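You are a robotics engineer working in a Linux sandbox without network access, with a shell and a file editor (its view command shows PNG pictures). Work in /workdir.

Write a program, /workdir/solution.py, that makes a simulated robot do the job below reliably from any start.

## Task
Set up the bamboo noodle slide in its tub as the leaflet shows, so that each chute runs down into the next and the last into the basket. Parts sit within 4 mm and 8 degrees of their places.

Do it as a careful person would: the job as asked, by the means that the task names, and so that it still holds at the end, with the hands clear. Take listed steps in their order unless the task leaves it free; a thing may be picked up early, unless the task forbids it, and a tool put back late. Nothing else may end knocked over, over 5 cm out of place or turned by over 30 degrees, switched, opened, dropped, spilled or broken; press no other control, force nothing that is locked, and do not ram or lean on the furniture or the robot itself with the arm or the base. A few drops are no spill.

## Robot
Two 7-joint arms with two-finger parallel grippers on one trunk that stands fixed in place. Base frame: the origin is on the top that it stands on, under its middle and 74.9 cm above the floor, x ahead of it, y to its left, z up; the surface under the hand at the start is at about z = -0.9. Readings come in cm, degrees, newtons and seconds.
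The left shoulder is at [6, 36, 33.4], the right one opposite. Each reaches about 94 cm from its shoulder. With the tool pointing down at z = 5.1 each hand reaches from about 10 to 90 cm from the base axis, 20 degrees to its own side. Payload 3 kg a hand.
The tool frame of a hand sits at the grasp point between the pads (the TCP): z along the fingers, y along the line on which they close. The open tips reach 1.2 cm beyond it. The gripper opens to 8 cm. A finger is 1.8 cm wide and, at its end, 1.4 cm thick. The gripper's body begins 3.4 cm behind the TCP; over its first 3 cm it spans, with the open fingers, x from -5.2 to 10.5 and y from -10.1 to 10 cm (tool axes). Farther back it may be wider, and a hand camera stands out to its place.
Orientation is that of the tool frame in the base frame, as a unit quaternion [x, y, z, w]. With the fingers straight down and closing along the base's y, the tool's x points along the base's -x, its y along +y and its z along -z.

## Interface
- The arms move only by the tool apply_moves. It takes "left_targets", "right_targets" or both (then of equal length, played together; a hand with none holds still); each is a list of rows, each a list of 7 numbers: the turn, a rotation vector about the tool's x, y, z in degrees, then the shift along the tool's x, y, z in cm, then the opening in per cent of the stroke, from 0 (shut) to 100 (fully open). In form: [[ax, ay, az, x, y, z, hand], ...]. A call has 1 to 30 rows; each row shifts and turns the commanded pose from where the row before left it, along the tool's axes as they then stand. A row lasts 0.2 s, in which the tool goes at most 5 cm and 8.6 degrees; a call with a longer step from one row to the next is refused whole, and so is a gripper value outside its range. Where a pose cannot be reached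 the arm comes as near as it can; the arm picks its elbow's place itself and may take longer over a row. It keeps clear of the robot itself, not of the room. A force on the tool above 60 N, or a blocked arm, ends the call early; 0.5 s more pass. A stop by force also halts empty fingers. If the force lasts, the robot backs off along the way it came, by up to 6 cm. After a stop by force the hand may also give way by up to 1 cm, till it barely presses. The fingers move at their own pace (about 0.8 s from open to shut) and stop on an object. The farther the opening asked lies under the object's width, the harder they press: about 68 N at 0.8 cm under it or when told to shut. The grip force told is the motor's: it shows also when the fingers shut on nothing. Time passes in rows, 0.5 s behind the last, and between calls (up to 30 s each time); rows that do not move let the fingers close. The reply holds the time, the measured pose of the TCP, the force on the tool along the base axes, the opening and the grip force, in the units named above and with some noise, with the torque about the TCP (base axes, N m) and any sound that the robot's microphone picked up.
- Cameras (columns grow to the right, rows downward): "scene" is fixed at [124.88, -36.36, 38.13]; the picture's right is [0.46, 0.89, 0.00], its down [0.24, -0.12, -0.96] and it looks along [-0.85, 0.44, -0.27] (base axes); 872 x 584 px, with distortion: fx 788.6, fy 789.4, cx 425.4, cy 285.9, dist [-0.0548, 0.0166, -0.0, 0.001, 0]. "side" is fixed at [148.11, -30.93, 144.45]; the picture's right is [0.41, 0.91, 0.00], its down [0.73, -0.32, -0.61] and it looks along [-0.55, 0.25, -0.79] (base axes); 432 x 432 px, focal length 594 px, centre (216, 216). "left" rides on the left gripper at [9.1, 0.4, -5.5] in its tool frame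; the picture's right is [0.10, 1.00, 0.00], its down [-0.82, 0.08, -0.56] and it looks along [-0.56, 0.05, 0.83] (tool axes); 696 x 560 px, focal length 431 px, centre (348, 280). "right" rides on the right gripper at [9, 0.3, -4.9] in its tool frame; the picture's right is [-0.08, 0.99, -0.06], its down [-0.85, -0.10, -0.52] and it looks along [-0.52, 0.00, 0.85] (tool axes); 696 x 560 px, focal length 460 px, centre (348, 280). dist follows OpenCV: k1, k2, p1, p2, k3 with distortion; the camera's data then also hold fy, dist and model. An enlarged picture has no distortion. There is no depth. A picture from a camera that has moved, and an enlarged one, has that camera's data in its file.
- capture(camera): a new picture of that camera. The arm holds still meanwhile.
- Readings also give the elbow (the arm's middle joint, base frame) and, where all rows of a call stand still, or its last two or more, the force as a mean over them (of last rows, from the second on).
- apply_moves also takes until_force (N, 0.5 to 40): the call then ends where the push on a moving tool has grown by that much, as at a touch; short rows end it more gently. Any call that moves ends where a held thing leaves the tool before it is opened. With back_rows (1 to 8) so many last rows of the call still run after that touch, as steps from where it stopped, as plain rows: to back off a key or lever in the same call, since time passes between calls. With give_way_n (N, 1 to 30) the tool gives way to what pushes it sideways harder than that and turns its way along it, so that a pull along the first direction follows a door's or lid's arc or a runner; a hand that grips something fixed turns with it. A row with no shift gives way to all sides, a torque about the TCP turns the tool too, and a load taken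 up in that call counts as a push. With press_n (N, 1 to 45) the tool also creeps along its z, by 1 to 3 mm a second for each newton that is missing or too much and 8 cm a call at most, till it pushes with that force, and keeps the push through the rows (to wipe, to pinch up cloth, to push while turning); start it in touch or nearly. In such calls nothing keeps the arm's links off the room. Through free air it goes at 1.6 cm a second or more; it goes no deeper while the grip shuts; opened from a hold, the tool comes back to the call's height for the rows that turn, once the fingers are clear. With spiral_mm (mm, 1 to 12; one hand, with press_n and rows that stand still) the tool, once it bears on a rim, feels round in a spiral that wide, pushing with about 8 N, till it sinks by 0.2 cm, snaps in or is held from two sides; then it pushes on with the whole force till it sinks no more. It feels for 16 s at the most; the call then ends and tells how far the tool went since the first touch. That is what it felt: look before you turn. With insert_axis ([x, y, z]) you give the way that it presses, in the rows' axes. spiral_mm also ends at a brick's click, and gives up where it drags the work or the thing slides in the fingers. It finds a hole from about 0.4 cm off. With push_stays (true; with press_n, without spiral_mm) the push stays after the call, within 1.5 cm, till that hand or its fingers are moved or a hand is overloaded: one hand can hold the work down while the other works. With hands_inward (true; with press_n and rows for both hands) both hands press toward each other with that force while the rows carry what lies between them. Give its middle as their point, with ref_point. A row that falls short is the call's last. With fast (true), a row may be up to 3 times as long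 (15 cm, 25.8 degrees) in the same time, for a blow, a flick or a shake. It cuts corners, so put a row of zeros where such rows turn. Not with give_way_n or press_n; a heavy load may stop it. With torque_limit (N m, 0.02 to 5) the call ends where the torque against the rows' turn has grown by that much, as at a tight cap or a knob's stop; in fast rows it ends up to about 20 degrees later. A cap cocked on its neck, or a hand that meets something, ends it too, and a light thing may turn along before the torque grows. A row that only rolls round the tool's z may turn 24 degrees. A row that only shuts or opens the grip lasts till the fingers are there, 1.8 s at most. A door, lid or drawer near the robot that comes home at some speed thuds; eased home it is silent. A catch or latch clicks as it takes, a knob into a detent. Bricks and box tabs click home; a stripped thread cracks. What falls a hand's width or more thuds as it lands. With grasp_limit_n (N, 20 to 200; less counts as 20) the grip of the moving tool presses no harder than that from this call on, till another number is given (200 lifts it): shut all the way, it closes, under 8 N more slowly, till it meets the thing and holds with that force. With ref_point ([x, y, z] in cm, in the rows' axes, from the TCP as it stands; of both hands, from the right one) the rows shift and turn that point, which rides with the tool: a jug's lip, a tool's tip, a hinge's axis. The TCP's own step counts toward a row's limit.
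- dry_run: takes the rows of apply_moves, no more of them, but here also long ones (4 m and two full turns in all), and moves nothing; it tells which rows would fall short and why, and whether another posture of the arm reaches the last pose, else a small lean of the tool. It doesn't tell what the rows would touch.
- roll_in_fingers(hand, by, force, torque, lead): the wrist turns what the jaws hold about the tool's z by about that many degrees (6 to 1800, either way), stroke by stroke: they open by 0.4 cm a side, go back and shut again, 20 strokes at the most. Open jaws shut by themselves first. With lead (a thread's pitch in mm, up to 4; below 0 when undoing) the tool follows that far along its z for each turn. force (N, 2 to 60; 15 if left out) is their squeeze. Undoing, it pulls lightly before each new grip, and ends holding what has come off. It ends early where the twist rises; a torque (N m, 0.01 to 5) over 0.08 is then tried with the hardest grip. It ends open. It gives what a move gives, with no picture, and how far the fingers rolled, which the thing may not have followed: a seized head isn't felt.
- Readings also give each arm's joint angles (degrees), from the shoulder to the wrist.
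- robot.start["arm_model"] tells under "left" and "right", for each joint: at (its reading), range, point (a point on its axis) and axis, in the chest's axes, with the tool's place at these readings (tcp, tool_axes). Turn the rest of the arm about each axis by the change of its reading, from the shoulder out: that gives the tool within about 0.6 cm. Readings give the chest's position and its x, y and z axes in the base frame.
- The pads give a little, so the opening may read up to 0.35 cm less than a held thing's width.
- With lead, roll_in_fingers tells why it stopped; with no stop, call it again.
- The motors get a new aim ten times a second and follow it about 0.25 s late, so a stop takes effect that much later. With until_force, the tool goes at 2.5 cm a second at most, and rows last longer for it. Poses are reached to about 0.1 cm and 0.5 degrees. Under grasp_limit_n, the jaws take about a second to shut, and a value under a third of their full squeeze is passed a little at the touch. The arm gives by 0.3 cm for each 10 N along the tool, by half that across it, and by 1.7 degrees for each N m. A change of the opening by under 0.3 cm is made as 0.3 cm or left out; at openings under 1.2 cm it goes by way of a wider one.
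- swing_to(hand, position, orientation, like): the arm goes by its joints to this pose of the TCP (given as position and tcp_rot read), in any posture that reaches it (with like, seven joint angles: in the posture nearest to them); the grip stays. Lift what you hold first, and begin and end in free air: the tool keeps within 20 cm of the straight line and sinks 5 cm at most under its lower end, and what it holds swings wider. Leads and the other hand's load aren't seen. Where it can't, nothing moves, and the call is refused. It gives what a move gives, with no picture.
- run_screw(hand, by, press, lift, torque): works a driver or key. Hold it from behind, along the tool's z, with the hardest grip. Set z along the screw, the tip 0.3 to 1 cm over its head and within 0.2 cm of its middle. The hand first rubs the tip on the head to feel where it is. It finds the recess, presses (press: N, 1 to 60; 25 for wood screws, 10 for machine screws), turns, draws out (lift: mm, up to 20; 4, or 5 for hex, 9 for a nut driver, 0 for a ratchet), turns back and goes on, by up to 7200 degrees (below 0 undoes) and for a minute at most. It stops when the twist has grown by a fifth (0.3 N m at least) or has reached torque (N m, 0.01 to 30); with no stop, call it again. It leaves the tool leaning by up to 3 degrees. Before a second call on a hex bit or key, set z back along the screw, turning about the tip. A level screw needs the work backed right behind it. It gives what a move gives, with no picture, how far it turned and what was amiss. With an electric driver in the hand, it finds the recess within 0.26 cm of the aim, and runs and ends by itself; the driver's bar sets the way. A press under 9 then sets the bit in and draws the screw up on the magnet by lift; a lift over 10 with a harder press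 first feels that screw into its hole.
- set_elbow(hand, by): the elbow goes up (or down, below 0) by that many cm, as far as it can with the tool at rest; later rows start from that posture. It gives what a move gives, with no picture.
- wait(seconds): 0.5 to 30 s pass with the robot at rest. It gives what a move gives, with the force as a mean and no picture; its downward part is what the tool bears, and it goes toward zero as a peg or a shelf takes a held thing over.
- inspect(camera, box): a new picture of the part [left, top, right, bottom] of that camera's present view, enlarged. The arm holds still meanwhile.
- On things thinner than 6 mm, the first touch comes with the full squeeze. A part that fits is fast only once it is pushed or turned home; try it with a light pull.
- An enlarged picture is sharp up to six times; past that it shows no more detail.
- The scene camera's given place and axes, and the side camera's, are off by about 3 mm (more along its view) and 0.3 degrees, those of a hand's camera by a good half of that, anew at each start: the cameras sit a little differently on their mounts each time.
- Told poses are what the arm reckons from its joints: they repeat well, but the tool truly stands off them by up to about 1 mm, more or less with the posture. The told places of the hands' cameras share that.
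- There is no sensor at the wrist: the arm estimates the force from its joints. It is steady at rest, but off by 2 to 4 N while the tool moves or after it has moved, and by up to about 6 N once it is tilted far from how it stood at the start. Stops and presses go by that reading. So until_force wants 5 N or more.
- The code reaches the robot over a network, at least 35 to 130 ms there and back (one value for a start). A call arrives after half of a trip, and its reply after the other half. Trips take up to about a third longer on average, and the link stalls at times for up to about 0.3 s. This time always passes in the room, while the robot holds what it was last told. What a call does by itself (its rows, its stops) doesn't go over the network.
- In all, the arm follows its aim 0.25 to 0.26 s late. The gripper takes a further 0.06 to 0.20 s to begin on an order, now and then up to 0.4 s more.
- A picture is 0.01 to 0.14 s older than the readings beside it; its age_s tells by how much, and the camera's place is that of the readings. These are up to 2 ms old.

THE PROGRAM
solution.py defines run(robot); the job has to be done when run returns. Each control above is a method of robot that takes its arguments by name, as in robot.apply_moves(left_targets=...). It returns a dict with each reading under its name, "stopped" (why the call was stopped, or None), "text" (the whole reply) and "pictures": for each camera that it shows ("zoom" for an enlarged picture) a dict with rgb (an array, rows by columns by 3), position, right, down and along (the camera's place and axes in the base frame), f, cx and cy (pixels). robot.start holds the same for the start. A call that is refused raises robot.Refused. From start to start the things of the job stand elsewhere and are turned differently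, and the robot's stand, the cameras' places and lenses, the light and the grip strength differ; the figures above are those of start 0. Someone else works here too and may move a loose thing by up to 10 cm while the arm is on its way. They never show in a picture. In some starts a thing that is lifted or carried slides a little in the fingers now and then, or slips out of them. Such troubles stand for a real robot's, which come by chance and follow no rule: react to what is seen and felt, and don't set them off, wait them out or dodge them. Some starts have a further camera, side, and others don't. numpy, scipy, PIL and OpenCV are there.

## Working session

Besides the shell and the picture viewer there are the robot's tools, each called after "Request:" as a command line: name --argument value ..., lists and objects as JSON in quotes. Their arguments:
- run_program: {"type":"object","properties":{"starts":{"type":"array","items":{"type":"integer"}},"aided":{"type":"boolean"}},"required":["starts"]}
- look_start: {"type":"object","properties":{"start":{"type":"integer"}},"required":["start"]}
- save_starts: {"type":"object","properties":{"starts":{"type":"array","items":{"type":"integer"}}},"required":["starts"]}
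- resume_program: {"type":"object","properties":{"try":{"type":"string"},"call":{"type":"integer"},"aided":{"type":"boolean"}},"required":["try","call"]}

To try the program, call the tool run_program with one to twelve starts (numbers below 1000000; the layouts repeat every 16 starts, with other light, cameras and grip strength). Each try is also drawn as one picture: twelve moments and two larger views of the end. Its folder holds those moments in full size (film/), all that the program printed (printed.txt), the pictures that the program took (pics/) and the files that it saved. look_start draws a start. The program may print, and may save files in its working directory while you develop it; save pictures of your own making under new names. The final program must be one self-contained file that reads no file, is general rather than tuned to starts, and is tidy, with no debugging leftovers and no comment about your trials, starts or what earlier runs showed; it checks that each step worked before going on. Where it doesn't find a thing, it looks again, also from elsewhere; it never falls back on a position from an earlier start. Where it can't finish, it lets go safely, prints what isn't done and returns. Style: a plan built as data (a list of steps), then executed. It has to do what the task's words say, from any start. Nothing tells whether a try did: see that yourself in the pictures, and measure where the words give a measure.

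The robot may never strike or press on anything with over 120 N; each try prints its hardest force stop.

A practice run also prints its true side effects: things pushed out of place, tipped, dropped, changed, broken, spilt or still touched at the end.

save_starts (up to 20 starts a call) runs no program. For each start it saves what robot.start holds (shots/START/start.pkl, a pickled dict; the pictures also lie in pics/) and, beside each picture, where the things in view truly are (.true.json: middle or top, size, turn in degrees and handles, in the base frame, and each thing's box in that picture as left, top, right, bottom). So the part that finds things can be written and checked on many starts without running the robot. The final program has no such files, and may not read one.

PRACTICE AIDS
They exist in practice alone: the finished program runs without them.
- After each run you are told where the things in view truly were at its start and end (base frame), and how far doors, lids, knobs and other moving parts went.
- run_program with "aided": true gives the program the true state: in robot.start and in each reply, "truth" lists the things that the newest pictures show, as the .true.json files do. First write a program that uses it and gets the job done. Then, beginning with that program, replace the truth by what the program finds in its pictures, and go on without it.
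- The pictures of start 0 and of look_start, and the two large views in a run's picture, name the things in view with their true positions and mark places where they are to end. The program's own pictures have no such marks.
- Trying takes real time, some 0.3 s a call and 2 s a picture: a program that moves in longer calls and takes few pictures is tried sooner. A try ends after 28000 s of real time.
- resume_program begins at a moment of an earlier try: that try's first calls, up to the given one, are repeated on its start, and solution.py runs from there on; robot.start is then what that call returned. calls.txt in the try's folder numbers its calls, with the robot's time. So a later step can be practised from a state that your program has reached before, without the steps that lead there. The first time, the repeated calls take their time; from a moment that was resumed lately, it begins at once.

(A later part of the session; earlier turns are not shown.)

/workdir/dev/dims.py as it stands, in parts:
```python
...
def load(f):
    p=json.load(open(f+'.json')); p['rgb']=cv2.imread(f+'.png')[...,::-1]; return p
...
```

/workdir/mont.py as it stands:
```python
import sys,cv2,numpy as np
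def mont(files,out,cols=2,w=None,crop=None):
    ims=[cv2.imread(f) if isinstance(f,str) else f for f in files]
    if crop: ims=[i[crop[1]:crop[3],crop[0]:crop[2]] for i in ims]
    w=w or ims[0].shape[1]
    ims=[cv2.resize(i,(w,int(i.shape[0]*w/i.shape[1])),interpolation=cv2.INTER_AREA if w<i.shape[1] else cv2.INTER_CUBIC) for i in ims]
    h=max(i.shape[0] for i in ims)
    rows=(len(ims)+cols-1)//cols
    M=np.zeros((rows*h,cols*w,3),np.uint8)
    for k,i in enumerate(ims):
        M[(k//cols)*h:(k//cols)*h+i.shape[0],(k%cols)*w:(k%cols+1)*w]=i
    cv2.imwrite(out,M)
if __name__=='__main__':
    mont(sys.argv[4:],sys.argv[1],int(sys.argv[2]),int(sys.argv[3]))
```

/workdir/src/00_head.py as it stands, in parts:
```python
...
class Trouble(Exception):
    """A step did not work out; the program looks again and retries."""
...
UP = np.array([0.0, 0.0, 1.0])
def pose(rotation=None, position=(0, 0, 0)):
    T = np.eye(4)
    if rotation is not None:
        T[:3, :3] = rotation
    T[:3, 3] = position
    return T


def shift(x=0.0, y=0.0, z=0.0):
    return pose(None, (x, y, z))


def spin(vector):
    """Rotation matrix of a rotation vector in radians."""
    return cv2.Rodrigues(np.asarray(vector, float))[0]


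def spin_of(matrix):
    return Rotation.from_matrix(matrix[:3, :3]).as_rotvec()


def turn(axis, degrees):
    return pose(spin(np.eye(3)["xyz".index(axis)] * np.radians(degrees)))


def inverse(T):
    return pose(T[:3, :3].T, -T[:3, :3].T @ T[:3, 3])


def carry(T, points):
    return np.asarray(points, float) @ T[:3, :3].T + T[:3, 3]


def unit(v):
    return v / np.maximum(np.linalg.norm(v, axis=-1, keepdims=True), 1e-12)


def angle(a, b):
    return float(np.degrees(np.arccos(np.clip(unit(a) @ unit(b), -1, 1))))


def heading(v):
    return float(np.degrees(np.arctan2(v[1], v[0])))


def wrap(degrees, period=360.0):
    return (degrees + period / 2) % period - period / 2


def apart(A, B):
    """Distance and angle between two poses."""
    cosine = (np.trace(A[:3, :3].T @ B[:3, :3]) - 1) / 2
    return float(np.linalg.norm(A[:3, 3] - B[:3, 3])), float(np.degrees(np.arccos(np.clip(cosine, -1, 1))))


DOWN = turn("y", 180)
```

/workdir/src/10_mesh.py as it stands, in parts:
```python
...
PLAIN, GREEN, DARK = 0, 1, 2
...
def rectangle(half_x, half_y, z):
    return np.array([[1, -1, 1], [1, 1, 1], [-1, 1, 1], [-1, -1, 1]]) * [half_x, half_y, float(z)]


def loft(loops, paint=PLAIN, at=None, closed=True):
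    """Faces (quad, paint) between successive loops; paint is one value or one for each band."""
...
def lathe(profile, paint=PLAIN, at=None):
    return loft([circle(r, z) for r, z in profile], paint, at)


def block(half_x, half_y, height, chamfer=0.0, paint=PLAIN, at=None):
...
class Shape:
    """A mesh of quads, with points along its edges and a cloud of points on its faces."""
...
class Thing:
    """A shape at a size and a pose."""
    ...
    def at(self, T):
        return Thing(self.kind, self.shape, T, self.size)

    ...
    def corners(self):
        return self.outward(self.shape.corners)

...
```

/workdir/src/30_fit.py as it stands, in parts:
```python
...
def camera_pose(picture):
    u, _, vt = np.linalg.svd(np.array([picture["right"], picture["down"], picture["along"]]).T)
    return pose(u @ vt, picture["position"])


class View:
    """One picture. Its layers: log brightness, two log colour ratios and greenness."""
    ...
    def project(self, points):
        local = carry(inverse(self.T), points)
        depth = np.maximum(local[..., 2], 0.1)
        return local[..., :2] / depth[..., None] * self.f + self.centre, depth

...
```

Request:
run_program --starts '[31]'

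```text
start 31: the program ran to its end; ended at 120 s after 74 calls; force stops 0; side effects: none; picture: runs/007_start31/film.png
truly, at the start (base frame, cm): noodle tub middle [51.0, 8.3, 1.3], turned 78.0 degrees; catch basket middle [59.5, -19.6, 2.6], turned -18.0 degrees; short bamboo post middle [68.0, -36.0, 1.5], turned -145.0 degrees; bamboo chute middle [55.1, 40.9, 3.4], turned 94.0 degrees; medium bamboo post middle [49.1, -21.3, 6.6], turned -84.0 degrees; bamboo chute middle [48.7, 39.8, 3.4], turned 99.0 degrees; tall bamboo post middle [48.1, -12.4, 9.5], turned -174.0 degrees; bamboo chute middle [37.1, 41.3, 3.4], turned -72.0 degrees; bamboo post board middle [54.5, -20.3, 0.1], turned 89.0 degrees; chute board middle [48.7, 39.9, 0.5], turned 99.0 degrees; noodle slide leaflet middle [21.0, 8.8, 13.0], turned 96.0 degrees
truly, at the end (base frame, cm): noodle tub middle [51.0, 8.3, 1.3], turned 78.0 degrees; catch basket middle [75.7, -39.7, 1.8], turned 10.0 degrees; short bamboo post middle [68.0, -36.0, 1.5], turned -145.0 degrees; bamboo chute middle [62.1, 40.9, 1.9], turned 92.0 degrees; medium bamboo post middle [49.1, -21.3, 6.6], turned -84.0 degrees; bamboo chute middle [48.6, 39.8, 3.4], turned 98.0 degrees; tall bamboo post middle [48.1, -12.3, 9.5], turned -174.0 degrees; bamboo chute middle [37.1, 41.3, 3.4], turned -72.0 degrees; chute board middle [48.7, 39.9, 0.5], turned 99.0 degrees; bamboo post board middle [54.5, -20.3, 0.1], turned 89.0 degrees
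: the force on the tool changed by as much as was asked; the commanded pose now lies on the row's line, as far along as the tool got [] [0.09 0.06 0.9 ] [-0.16 -0.16  0.16] [13.3, 6.4, 15.7, 140.5, -2.6, 33.4, -58.8]
touch stopped in row 7 (right hand): the force on the tool changed by as much as was asked; the commanded pose now lies on the row's line, as far along as the tool got 3.6 39.9 [-0.3, -0.7, 0.8] [48.19, -12.34, 15.7]
t: 67.5
left_position: [45.01, 45.03, 34.98]
left_tcp_rot: [0.0, 1.0, -0.001, 0.0]
left_ft_force: [-0.1, -0.4, 1.5]
left_ft_torque: [0.18, 0.04, 0.01]
left_gripper_width: 7.99
left_gripper_force: 0.0

at None 2.79 0.1 [-1.2, -0.8, 0.3] [63.02, -17.58, 3.9]
basket None 0.31 45.0 [-1.4, -1.2, 0.0] [63.01, -17.51, 3.84]
lift None 0.31 26.9 [0.1, -0.5, -1.0] [63.0, -17.5, 25.89]
moved right 11 2.0s 86.7 stopped in row 3 (right hand): the force on the tool changed by as much as was asked; the commanded pose now lies on the row's line, as far along as the tool got [] [ 15.18 -18.47   0.05] [  0.12   8.03 -22.16] [-0.6, 64.1, 7.0, 61.1, -23.0, 69.8, -129.6]
touch stopped in row 3 (right hand): the force on the tool changed by as much as was asked; the commanded pose now lies on the row's line, as far along as the tool got 0.31 27.0 [0.7, -1.0, 0.7] [78.23, -36.02, 2.9]
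moved left 1 1.3s 96.1 stopped in row 1 (left hand): the force on the tool changed by as much as was asked; the commanded pose now lies on the row's line, as far along as the tool got [] [ 0.09 -0.04  1.84] [ 0.08 -0.08 -0.21] [-7.8, 21.1, 1.9, 137.7, -1.7, 21.4, -90.3]
at stopped in row 1 (left hand): the force on the tool changed by as much as was asked; the commanded pose now lies on the row's line, as far along as the tool got 5.98 0.1 [0.4, -0.9, 4.2] [55.19, 40.86, 6.44]
chute None 4.32 25.9 [0.1, -0.5, 1.7] [55.1, 40.83, 6.32]
moved left 15 1.8s 109.0 stopped in row 5 (left hand): the force on the tool changed by as much as was asked; the commanded pose now lies on the row's line, as far along as the tool got [] [0.28 0.02 2.64] [0.   0.   0.44] [-8.0, 25.2, 2.4, 130.4, -2.6, 24.5, -89.9]
touch stopped in row 5 (left hand): the force on the tool changed by as much as was asked; the commanded pose now lies on the row's line, as far along as the tool got 4.35 27.2 [-0.2, -0.3, 2.1] [58.88, 40.92, 6.24]
at None 2.45 0.1 [-0.1, -0.6, 2.0] [59.2, 32.95, 5.61]
wall None 0.0 0.2 [0.7, -1.1, 0.9] [59.11, 32.96, 5.54]
lift None 0.0 0.0 [0.5, -0.1, 0.3] [59.11, 32.91, 20.59]
```

```bash
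cd /workdir; head -34 runs/007_start31/printed.txt | cut -c1-220; python3 - <<'E'
import pickle,cv2
from mont import mont
log=pickle.load(open('runs/007_start31/log.pkl','rb'))
ims=[]
for i,(n,r,_,_) in enumerate(log):
    p=list(r['pictures'].values())[0]; im=p['rgb'][...,::-1].copy(); cv2.putText(im,f'{i} {n}',(5,40),0,1.3,(0,0,255),3); ims.append(im)
mont(ims[:12],'tmp/m.png',4,400)
E
```

```text
[-18.6, -4.5, -2.6, 121.2, -0.1, 63.3, 39.0] [11.3, 38.21, 65.6] 9.1
[-18.6, -4.6, -2.6, 121.4, 0.0, 63.2, 38.9] [11.2, 38.2, 65.59] 10.1 [54.96, 54.98, 34.99] None ['left hand out of reach, approached as far as the arm can']
[-20.0, -26.9, 6.4, 143.0, 3.3, 63.8, -16.0] 12.2 [45.01, 45.04, 35.02] None []
open [ 0.    0.06 -0.05] [-0.08 -0.08  0.08] [0.02 0.04]
   2 [ 0.01 -0.02 -0.03] [-0.08 -0.08  0.  ] [ 0.03 -0.04] [0.3, -1.5, -0.2]
   1.5 [-0.01 -0.01 -0.03] [-0.08 -0.08  0.08] [ 0.01 -0.03] [0.8, -0.5, 0.4]
   1.2 [-0.01 -0.02  0.06] [0.08 0.41 0.  ] [-0.12  0.  ] [0.6, 0.0, 0.7]
   1.2 [-0.03 -0.04 -0.02] [ 0.32 -0.32  0.08] [0.05 0.04] [0.8, 0.3, 0.3]
   1.2 [0.09 0.03 0.01] [-0.08 -0.08 -0.32] [0.11 0.01] [0.8, -0.8, -0.2]
   0.9 [ 0.01  0.04 -0.01] [-0.08 -0.08  0.08] [0.03 0.02] [0.2, -0.4, 0.8]
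   0 [ 0.05 -0.01 -0.01] [0.08 0.41 0.16] [-0.06  0.01] [-0.6, -0.7, 1.3]
open [ 0.05  0.07 -0.11] [-0.06  0.22  0.02] [-0.01  0.05]
   2 [ 0.01 -0.02  0.02] [ 0.09 -0.33  0.02] [0.1 0. ] [-0.3, -0.5, -0.4]
   1.5 [0.01 0.   0.01] [ 0.06 -0.22  0.02] [0.07 0.02] [0.2, -0.3, 0.1]
   1.2 [-0.01  0.02  0.03] [-0.12  0.44  0.02] [-0.13 -0.01] [0.4, -0.3, 0.6]
   1.2 [-0.01 -0.02 -0.03] [ 0.06 -0.22 -0.09] [ 0.05 -0.  ] [0.2, -0.6, 0.2]
   1.2 [ 0.   -0.01 -0.02] [ 0.06 -0.22  0.02] [0.06 0.01] [0.1, -0.6, 0.1]
   0.9 [0.02 0.02 0.08] [-0.15  0.55  0.02] [-0.12 -0.02] [-0.8, 0.4, 0.2]
   0 [-0.02 -0.04 -0.08] [ 0.17 -0.19 -0.09] [0.03 0.  ] [-1.5, -0.5, 0.8]
open [ 0.05  0.06 -0.06] [0.24 0.09 0.13] [0.03 0.12]
   2 [ 0.01 -0.03 -0.06] [-0.34  0.03  0.02] [ 0.   -0.12] [0.3, 0.2, -0.6]
   1.5 [ 0.   -0.01 -0.01] [ 0.21 -0.25  0.02] [0.07 0.04] [0.6, -0.3, 0.3]
   1.2 [-0.03 -0.06 -0.03] [-0.34  0.03  0.02] [-0.04 -0.15] [1.7, 0.0, -0.6]
   1.2 [-0.01  0.05  0.12] [ 0.48  0.19 -0.1 ] [-0.06  0.17] [1.4, 0.3, -0.6]
   1.2 [ 0.03  0.01 -0.02] [-0.24 -0.09  0.02] [ 0.05 -0.05] [0.9, -0.3, 0.2]
   0.9 [ 0.01 -0.02 -0.05] [-0.23  0.02  0.02] [ 0.   -0.08] [0.6, -0.3, 0.0]
   0 [ 0.   -0.03 -0.03] [ 0.22 -0.13 -0.1 ] [0.04 0.03] [0.2, 0.4, 0.7]
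post None 3.6 40.5 [-1.0, 0.1, 0.1] [48.15, -12.37, 15.7]
lift None 3.6 40.1 [-0.1, -0.2, -1.0] [48.11, -12.4, 29.74]
[105.5  122.52  54.87]
moved right 11 2.5s 67.5 stopped in row 7 (right hand): the force on the tool changed by as much as was asked; the commanded pose now lies on the row's line, as far along as the tool got [] [0.09 0.06 0.9 ] [-0.16 -0.16 
touch stopped in row 7 (right hand): the force on the tool changed by as much as was asked; the commanded pose now lies on the row's line, as far along as the tool got 3.6 39.9 [-0.3, -0.7, 0.8] [48.19, -12.34, 15.7]
t: 67.5
left_position: [45.01, 45.03, 34.98]
```

View /workdir/tmp/m.png

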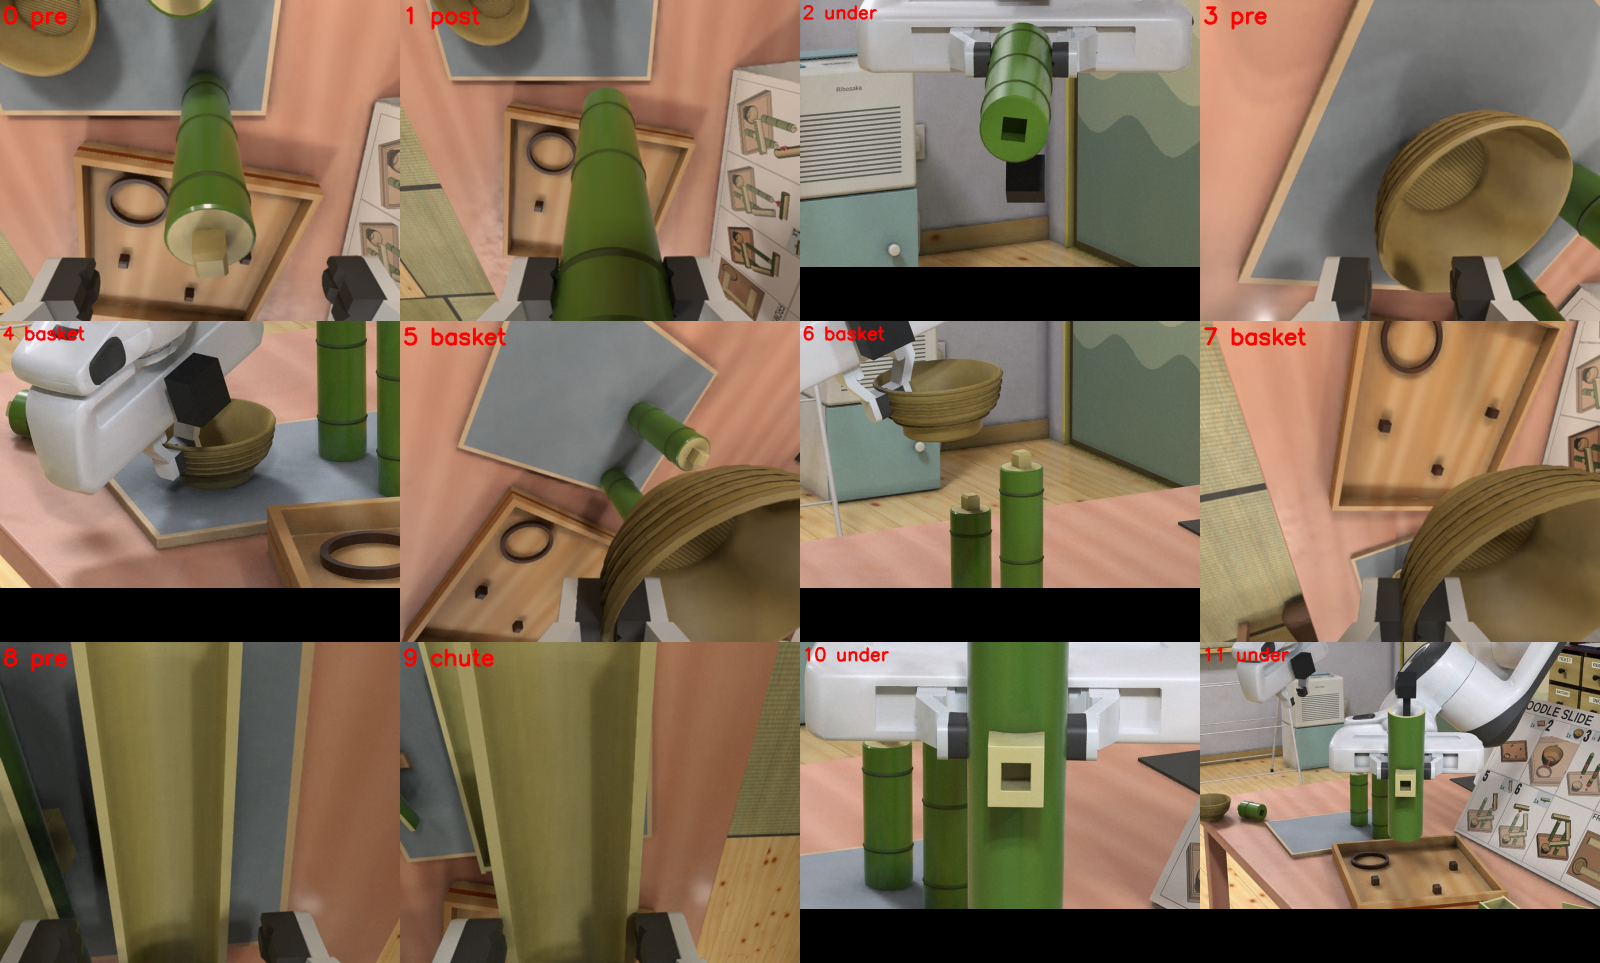

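```bash
cd /workdir; cat > src/20_parts.py <<'E'
# ---------------------------------------------------------------- the kit, at size 1

TUB_FLOOR = 1.2
RING = (-7.63, -6.0)
PEGS = {"tall": (-1.51, 7.51), "medium": (7.5, 2.1), "short": (2.1, -7.0)}
SHOULDER = {"tall": 16.62, "medium": 10.82, "short": 5.02}
PIPE = shift(z=4.05) @ turn("y", 8)     # a chute's trough, seen from its socket; it runs down along x
BOARD = 0.8                             # thickness of the boards that the parts are laid out on


def tub_shape():
    loops = [rectangle(13.5, 12, 0), rectangle(13.5, 12, 3.17), rectangle(12.74, 11.24, 3.17),
             rectangle(12.74, 11.24, TUB_FLOOR)]
    faces = loft(loops) + [(rectangle(12.75, 11.25, TUB_FLOOR), PLAIN)]
    faces += lathe([(2.9, 0), (3.41, 0), (3.41, 0.7), (2.9, 0.7), (2.9, 0)], DARK, shift(*RING, TUB_FLOOR))
    for peg in PEGS.values():
        faces += block(0.6, 0.6, 1.35, 0.16, DARK, shift(*peg, TUB_FLOOR))
    return Shape(faces, 0.7)


def post_shape(height):
    profile, paint = [(0, 0), (1.65, 0), (1.8, 0.1)], [GREEN, GREEN]
    for node in np.arange(3.0, height, 5.81):
        profile += [(1.8, node - 0.165), (1.88, node), (1.8, node + 0.165)]
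        paint += [GREEN, DARK, DARK]
    profile += [(1.8, height - 0.1), (1.65, height), (0, height)]
    return Shape(lathe(profile, paint + [GREEN, GREEN, PLAIN]) + block(0.6, 0.6, 1.29, 0.16, at=shift(z=height)))


def basket_shape():
    return Shape(lathe([(0, 0), (2.53, 0), (2.53, 0.75), (3.1, 1.0), (3.8, 2.0), (4.25, 3.0), (4.52, 4.07),
                        (3.95, 3.0), (3.45, 2.0), (2.5, 0.75), (0, 0.75)], [PLAIN] * 9 + [DARK]))


def chute_shape():
    def section(radius, x):
        a = np.r_[np.pi, np.linspace(np.pi, 2 * np.pi, 17), 2 * np.pi]
        points = np.c_[np.full(19, x), radius * np.cos(a), radius * np.sin(a)]
        points[[0, -1] if radius else slice(None), 2] = 0.59
        return carry(PIPE, points)

    trough = [section(1.85, -8.5), section(2.2, -8.5), section(2.2, 8.5), section(1.85, 8.5)]
    wall = [section(0, -8.31), section(1.85, -8.31), section(1.85, -7.9), section(0, -7.9)]
    faces = loft(trough + trough[:1], [PLAIN, GREEN, PLAIN, PLAIN], closed=False)
    faces += loft(wall[:2], closed=False) + loft(wall[2:], closed=False)
    for loops in (trough, wall):
        faces += [(np.array(loops)[:, 0], PLAIN), (np.array(loops)[::-1, -1], PLAIN)]
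    return Shape(faces + block(1.4, 1.2, 1.94))


SHAPES = {"tub": tub_shape(), "basket": basket_shape(), "chute": chute_shape(),
          "leaflet": Shape(block(0.15, 21, 30, at=shift(9.5) @ turn("y", -28)), 1.0),
          **{name: post_shape(height) for name, height in SHOULDER.items()}}

# How the parts may lie when they don't stand.
FALLEN = {"basket": [turn("x", roll) for roll in (20, 45, 160, 180)],
          "chute": [turn("x", roll) @ turn("y", -8) for roll in (76, -76, 180, 35, -35, 125, -125)],
          **{name: [turn("y", pitch) for pitch in (90, 75, 105, 20)] for name in SHOULDER}}


def resting(thing, x, y, floor):
    """The thing, turned as it is, with its origin over x, y and its lowest point on the floor."""
    return thing.at(shift(x - thing.T[0, 3], y - thing.T[1, 3], floor - thing.corners[:, 2].min()) @ thing.T)


E
cat > src/50_motion.py <<'E'
# ---------------------------------------------------------------- the arm and the room it needs

# Boxes (low and high corner, tool axes): palm, its upper half, side box, camera, its bracket, wrist.
HAND_BOXES = np.array([[[-2.3, -10.3, -7.0], [2.3, 10.3, -3.4]], [[-3.2, -10.6, -15.5], [3.2, 10.6, -7.0]],
                       [[-5.3, -2.0, -8.6], [-2.0, 2.0, -4.2]], [[7.6, -2.0, -9.0], [12.2, 2.4, -3.9]],
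                       [[3.0, -1.0, -11.0], [9.0, 1.2, -6.5]], [[-5.0, -5.0, -26.0], [5.0, 5.0, -10.0]]])
BODY_MARGIN = 0.5
FAR = 4.0


def hand_boxes(opening):
    """The two finger tips, the two finger roots and the hand's body."""
    gap = opening / 2
    tip = np.array([[-0.9, gap, -1.0], [0.9, gap + 1.45, 1.05]])
    root = np.array([[-1.1, gap + 0.6, -3.6], [1.1, gap + 2.65, -1.2]])
    fingers = np.sort([box * [1, side, 1] for box in (tip, root) for side in (1, -1)], axis=1)
    return np.concatenate([fingers, HAND_BOXES])


def boxes_thing(boxes, T):
    faces = [face for low, high in boxes
             for face in block(*(high - low) * [0.5, 0.5, 1], at=shift(*(low + high)[:2] / 2, low[2]))]
    return Thing("robot", Shape(faces, 2.0), T)


def hand_room(tool, opening, points, floor=-np.inf, body_margin=BODY_MARGIN):
    """The least distance of the hand from the points and the floor."""
    boxes = hand_boxes(opening)
    middles, halves = boxes.mean(1), (boxes[:, 1] - boxes[:, 0]) / 2
    room = carry(tool, middles)[:, 2] - halves @ np.abs(tool[2, :3]) - floor
    local = carry(inverse(tool), points)
    local = local[(local[:, 2] < 1 + FAR) & (np.abs(local[:, 1]) < 10 + FAR) & (np.abs(local[:, 0] - 3.5) < 9 + FAR)]
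    if len(local):
        outside = np.maximum(np.abs(local - middles[:, None]) - halves[:, None], 0)
        room = np.minimum(room, np.sqrt(np.einsum("bpk,bpk->bp", outside, outside).min(1)))
    room[4:] -= body_margin
    return min(room.min(), FAR)


class Obstacles:
    """What the hand, its load and the arm have to keep off."""

    def __init__(self, clouds, floor):
        self.points, self.floor = np.concatenate(clouds), floor
        self.tree = cKDTree(self.points)

    def hand_room(self, tool, opening):
        return hand_room(tool, opening, self.points, self.floor)

    def room(self, points, radius=0.0):
        distances = self.tree.query(points, distance_upper_bound=FAR + np.max(radius))[0]
        return min(FAR, np.min(np.minimum(distances, points[:, 2] - self.floor) - radius))


def lean_and_yaw(tool):
    """Splits a tool's orientation into its lean from straight down (a rotation vector) and its yaw."""
    lean = unit(np.cross(-UP, tool[:3, 2])) * np.radians(angle(-UP, tool[:3, 2]))
    return lean, heading(-spin(-lean) @ tool[:3, 0])


def tool_pose(position, yaw, pitch=0.0):
    return shift(*position) @ turn("z", yaw) @ DOWN @ turn("y", pitch)


def line(start, end, step=3.0, degrees=6.0, laps=0, via=None):
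    """Poses from start (left out) to end. The yaw goes the short way, plus so many full turns."""
    (lean0, yaw0), (lean1, yaw1) = lean_and_yaw(start), lean_and_yaw(end)
    swing = wrap(yaw1 - yaw0) + 360 * laps
    a, b = start[:3, 3], end[:3, 3]
    bulge = np.zeros(3) if via is None else via - (a + b) / 2
    count = int(np.ceil(max((np.linalg.norm(b - a) + 4 * np.linalg.norm(bulge)) / step, 1,
                            (abs(swing) + np.degrees(np.linalg.norm(lean1 - lean0))) / degrees)))
    return [pose(spin(lean0 + t * (lean1 - lean0)), a + t * (b - a) + 4 * t * (1 - t) * bulge)
            @ turn("z", yaw0 + t * swing) @ DOWN for t in np.arange(1, count + 1) / count]


class Arm:
    """The kinematics of one arm."""

    def __init__(self, model, chest):
        self.zero, self.limits = np.array(model["at"]), np.array(model["range"])
        self.limits[3, 0] = 30.0    # the elbow stays bent
        self.points, self.axes = carry(chest, model["point"]), unit(np.array(model["axis"]) @ chest[:3, :3].T)
        self.tool = chest @ pose(np.array(model["tool_axes"]).T, model["tcp"])
        self.shoulder = self.points[0]

    def forward(self, joints):
        """The tool's pose, and a point on each joint's axis and that axis."""
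        rotation, offset, points, axes = np.eye(3), np.zeros(3), np.empty((7, 3)), np.empty((7, 3))
        for k, change in enumerate(np.radians(joints - self.zero)):
            points[k], axes[k] = rotation @ self.points[k] + offset, rotation @ self.axes[k]
            rotation = rotation @ spin(self.axes[k] * change)
            offset = points[k] - rotation @ self.points[k]
        return pose(rotation, offset) @ self.tool, points, axes

    def solve(self, joints, goal, rounds, free=np.ones(7)):
        """Moves the free joints as little as can be to bring the tool to the goal; None if it doesn't get there."""
        for _ in range(rounds):
            tool, points, axes = self.forward(joints)
            miss = np.r_[(goal[:3, 3] - tool[:3, 3]) / 100, cv2.Rodrigues(goal[:3, :3] @ tool[:3, :3].T)[0][:, 0]]
            if np.abs(miss).max() < 2e-3:
                return joints
            slope = np.r_[np.cross(axes, tool[:3, 3] - points).T / 100, axes.T] * free
            change = np.degrees(slope.T @ np.linalg.solve(slope @ slope.T + 1e-5 * np.eye(6), miss))
            joints = joints + change / max(1.0, np.abs(change).max() / 25)
        return None

    def posture(self, goal):
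        """The joints that reach the goal with the elbow up, or None."""
        joints = np.array([self.axes[0, 2] * heading(goal[:3, 3] - self.shoulder), 15, 0, 120, 0, 45, 0])
        joints[6] = self.axes[6, 2] * wrap(lean_and_yaw(goal)[1] - lean_and_yaw(self.forward(joints)[0])[1])
        joints = self.solve(joints, goal, 14, np.arange(7) != 2)
        if joints is not None:
            joints[6] = self.limits[6].mean() + wrap(joints[6] - self.limits[6].mean())
        return joints

    def slack(self, joints):
        """How far the joints are from their limits."""
        return -1.0 if joints is None else min((joints - self.limits[:, 0]).min(), (self.limits[:, 1] - joints).min())

    def easy_yaw(self, position):
        """The yaw that leaves the last joint in the middle of its range."""
        return heading(np.asarray(position) - self.shoulder) + self.axes[6, 2] * self.limits[6].mean()

    def balls(self, joints):
        """Middles and radius of balls that cover the elbow, the forearm and the wrist."""
        _, points, axes = self.forward(joints)
        return np.r_[np.linspace(points[3], points[5], 6), points[2:3], points[5] + np.outer([-5, 5], axes[5])], 7.0


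class Hand:
    """One arm with its gripper: makes its moves and checks that they were made."""

    def __init__(self, robot, name):
        self.robot, self.name, self.reply = robot, name, robot.start
        chest = pose(np.array(robot.start["chest axes"]).T, robot.start["chest position"])
        self.arm = Arm(robot.start["arm_model"][name], chest)
        self.side = np.sign(self.arm.shoulder[1])
        self.home = tool_pose(self.arm.shoulder + [33, 8 * self.side, 8], 0)
        self.eye = inverse(self.tool) @ camera_pose(robot.start["pictures"][name])
        self.aim, self.opening = self.tool, 8.0
        self.load = None    # the thing in the fingers, posed in the tool's frame

    @property
    def tool(self):
        return pose(Rotation.from_quat(self.reply[self.name + "_tcp_rot"]).as_matrix(),
                    self.reply[self.name + "_position"])

    @property
    def joints(self):
        return np.array(self.reply[self.name + "_joint angles"], float)

    @property
    def width(self):
        return self.reply[self.name + "_gripper_width"]

    def body(self):
        """The hand, the forearm and the upper arm as things."""
        points = self.arm.forward(self.joints)[1]
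        things = [boxes_thing(hand_boxes(self.width) + np.array([[-0.12], [0.12]]), self.tool)]
        for a, b in (points[[3, 5]], points[[0, 3]]):
            frame = pose(Rotation.align_vectors(b - a, UP)[0].as_matrix(), a)
            things.append(boxes_thing(np.array([[[-7, -7, -7], [7, 7, np.linalg.norm(b - a) + 7]]]), frame))
        return things

    def follow(self, poses, **options):
        """Goes through the poses. Returns whether a touch (until_force) ended the move."""
        for first in range(0, len(poses), 30):
            rows = []
            for target in poses[first:first + 30]:
                step, self.aim = inverse(self.aim) @ target, target
                rows.append(np.r_[np.degrees(spin_of(step)), step[:3, 3], self.opening * 12.5].round(4).tolist())
            self.reply = self.robot.apply_moves(**{self.name + "_targets": rows}, **options)
            distance, degrees = apart(self.tool, self.aim)
            why = self.reply["stopped"]
            if why or distance > 0.8 or degrees > 3:
                self.aim = self.tool
                if why and "as much as was asked" in why:
                    return True
                raise Trouble(why or f"the {self.name} hand fell short of its aim")
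        return False

    def feel_to(self, goal, step=0.5, force=8.0):
        """Goes straight to the goal, or till it touches something."""
        return self.follow(line(self.aim, goal, step, 2.0), until_force=force)

    def set_fingers(self, opening, **options):
        self.opening = min(opening, 8.0)
        self.follow([self.aim], **options)

    def straighten(self):
        """Brings the elbow, which drifts from move to move, back up. Only for a tool in free air."""
        like = self.arm.posture(self.aim)
        if self.arm.slack(like) > 5 and np.abs(like - self.joints).max() > 15:
            try:
                self.reply = self.robot.swing_to(
                    hand=self.name, position=self.aim[:3, 3].tolist(),
                    orientation=Rotation.from_matrix(self.aim[:3, :3]).as_quat().tolist(), like=like.tolist())
            except self.robot.Refused:
                self.reply = self.robot.set_elbow(hand=self.name, by=15)
            self.aim = self.tool

    def room_along(self, poses, obstacles, enough):
        """The least room that the hand and its load have on the way; it stops looking once that is under enough."""
        cloud = self.load.cloud[::3] if self.load else None
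        least = FAR
        for tool in poses:
            least = min(least, obstacles.hand_room(tool, max(self.opening, self.width)),
                        obstacles.room(carry(tool, cloud)) if self.load else FAR)
            if least < enough:
                break
        return least

    def can_follow(self, poses, obstacles):
        """Whether the arm gets through the poses within its limits, clear of the room and of the robot."""
        joints = self.joints
        for tool in poses:
            joints = self.arm.solve(joints, tool, 5)
            if self.arm.slack(joints) < min(3.0, self.arm.slack(self.joints) - 0.5) or joints is None:
                return False
            if obstacles.room(*self.arm.balls(joints)) < 0:
                return False
        marks = [self.aim] + poses[::-(len(poses) // 30 + 1)][::-1]
        steps = [inverse(a) @ b for a, b in zip(marks, marks[1:])]
        rows = [np.r_[np.degrees(spin_of(step)), step[:3, 3], self.opening * 12.5].tolist() for step in steps]
        return "would fall short" not in self.robot.dry_run(**{self.name + "_targets": rows})["text"]

    def route(self, goal, obstacles, beyond=()):
        """A way up, across and down to the goal, from which the poses beyond can be followed too; or None."""
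        start, tries = self.aim, 0
        lowest = max(start[2, 3], goal[2, 3])
        end = self.arm.posture(goal)
        if self.arm.slack(end) < 0:
            return None
        due = self.arm.axes[[0, 2, 6], 2].round() @ (end - self.joints)[[0, 2, 6]]
        laps = round((due - wrap(lean_and_yaw(goal)[1] - lean_and_yaw(start)[1])) / 360)
        snug = [min(0.3, self.room_along([tool], obstacles, -FAR) - 0.15) for tool in (start, goal)]
        for margin, rise, outward in itertools.product((2.5, 1.0), (0, 3, 6, 10, 15, 21, 28, 36), (0, 10)):
            if rise and lowest + rise > 52:
                continue
            over, above = (shift(z=lowest + rise - tool[2, 3]) @ tool for tool in (start, goal))
            across = line(over, above, laps=laps, via=(over[:3, 3] + above[:3, 3]) / 2 + [outward, 0, 0])
            if self.room_along([over] + across, obstacles, margin) < margin:
                continue
            up, down = line(start, over, 2.0), line(above, goal, 2.0)
            if all(self.room_along(leg, obstacles, least) >= least for leg, least in zip((up, down), snug)):
                poses = up + [over] + across + [above] + down
                if self.can_follow(poses + list(beyond), obstacles):
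                    return poses
                tries += 1
                if tries > 7:
                    break
        return None

    def travel(self, goal, obstacles):
        poses = self.route(goal, obstacles)
        if poses is None:
            raise Trouble(f"the {self.name} hand has no free way")
        self.follow(poses)

    def view_pose(self, target, distance, yaw, pitch):
        """The tool pose from which the hand's camera looks at the target."""
        eye = tool_pose((0, 0, 0), yaw, pitch) @ self.eye
        return tool_pose(target - distance * eye[:3, 2] - eye[:3, 3], yaw, pitch)


E
cat > dev/survey_run.py <<'E'
import pickle
def run(robot):
    hands=[Hand(robot,n) for n in ('left','right')]
    guard=boxes_thing(np.array([[[5,-70,0],[90,70,21.]],[[5,-35,0],[33,35,27.5]]]),np.eye(4))
    obs=Obstacles([guard.cloud],0)
    log=[]
    def keep(cam,r): log.append((cam,list(r['pictures'].values())[0],[{k:v for k,v in h.reply.items() if k!='pictures'} for h in hands]))
    hands[1].travel(hands[1].home,obs)
    for h in hands:
        h.opening=2
        for x,y,d,dyaw,pitch in [(50,-5,52,-45,12),(48,3,50,45,28),(48,12,52,125,10),(46,36,52,-45,14),(52,34,52,120,14),(44,40,52,45,30)]:
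            tg=np.array([x,(y*h.side+6 if y<20 else y*h.side+3),2.])
            h.travel(h.view_pose(tg,d,h.arm.easy_yaw(tg)+dyaw*h.side,pitch),obs)
            keep(h.name,robot.capture(camera=h.name))
        h.travel(h.home,obs); j=h.joints; h.straighten()
    keep('scene',robot.inspect(camera='scene',box=[0,0,872,584]))
    st={k:v for k,v in robot.start.items()}; st['pictures']={c:{k:v for k,v in p.items() if k!='rgb'} for c,p in st['pictures'].items()}
    pickle.dump((st,log),open('survey.pkl','wb'))
E
cat src/00_head.py src/10_mesh.py src/20_parts.py src/30_fit.py src/50_motion.py dev/survey_run.py > solution.py
cat > dev/t_hand.py <<'E'
import pickle,sys,time
sys.path.insert(0,'/workdir')
from solution import *
from mont import mont
log=pickle.load(open('runs/006_start15/log.pkl','rb'))
ims=[]
for i in (18,20,22,23,27,26):
    n,r,T,_=log[i]; p=list(r['pictures'].values())[0]
    v=View(p,'c',{'c':pose(spin(np.radians([-0.098,0.012,0.218])),[-0.011,0.207,0.151]) if i!=26 else np.eye(4)}); im=p['rgb'][...,::-1].copy()
    th=boxes_thing(hand_boxes({23:0,27:3.6,26:3.6}.get(i,8))[:4 if i==26 else 99],T)
    for q in th.shape.quads: cv2.polylines(im,[v.project(th.outward(q))[0].astype('i4')],True,(0,0,255),1,cv2.LINE_AA)
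    ims.append(im)
mont(ims,'tmp/m.png',3,480)
class Fake:
    start=pickle.load(open('shots/3/start.pkl','rb'))
    def dry_run(s,**k): return {'text':''}
guard=boxes_thing(np.array([[[5,-70,0],[90,70,21.]],[[5,-35,0],[33,35,27.5]]]),np.eye(4)); obs=Obstacles([guard.cloud],0)
for n in ('left','right'):
    h=Hand(Fake(),n)
    for x,y,d,dyaw,pitch in [(50,-5,52,-45,12),(48,3,50,45,28),(48,12,52,125,10),(46,36,52,-45,14),(52,34,52,120,14),(44,40,52,45,30)]:
        tg=np.array([x,(y*h.side+6 if y<20 else y*h.side+3),2.]); G=h.view_pose(tg,d,h.arm.easy_yaw(tg)+dyaw*h.side,pitch)
        t=time.time(); r=h.route(G,obs); print(n,G[:3,3].round(),h.arm.posture(G).round(),r and len(r),round(time.time()-t,2))
E
python3 dev/t_hand.py
```

```text
left [57.  9. 43.] [ 31.   1.   0. 103. -12.  75. -94.] 36 0.02
left [49.  9. 43.] [ 33.  10.   0.  89.  -0. 109.  -0.] 22 0.01
left [41.  8. 43.] [ 35. -20.   0. 126.  10.  74.  89.] 23 0.01
left [46. 49. 44.] [-12. -28.   0. 132. -14.  74. -93.] 29 0.02
left [49. 28. 44.] [  5. -20.   0. 125.  14.  78.  78.] 28 0.02
left [46. 44. 45.] [-11.  -7.   0. 107.  -0. 110.  -0.] 20 0.01
right [60.  2. 42.] [ 38.  18.   0.  82. -12.  79. -96.] 35 0.02
right [47.  2. 43.] [ 42.  20.   0.  75.  -0. 113.  -0.] 22 0.01
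right [37.  4. 42.] [ 49. -10.   0. 118.  10.  72.  90.] 21 0.01
right [ 47. -45.  43.] [ -7. -26.   0. 132. -14.  72. -97.] 29 0.02
right [ 47. -20.  43.] [ 16. -21.   0. 127.  14.  76.  81.] 24 0.01
right [ 44. -38.  45.] [ -2. -13.   0. 113.  -0. 109.  -1.] 18 0.01
```

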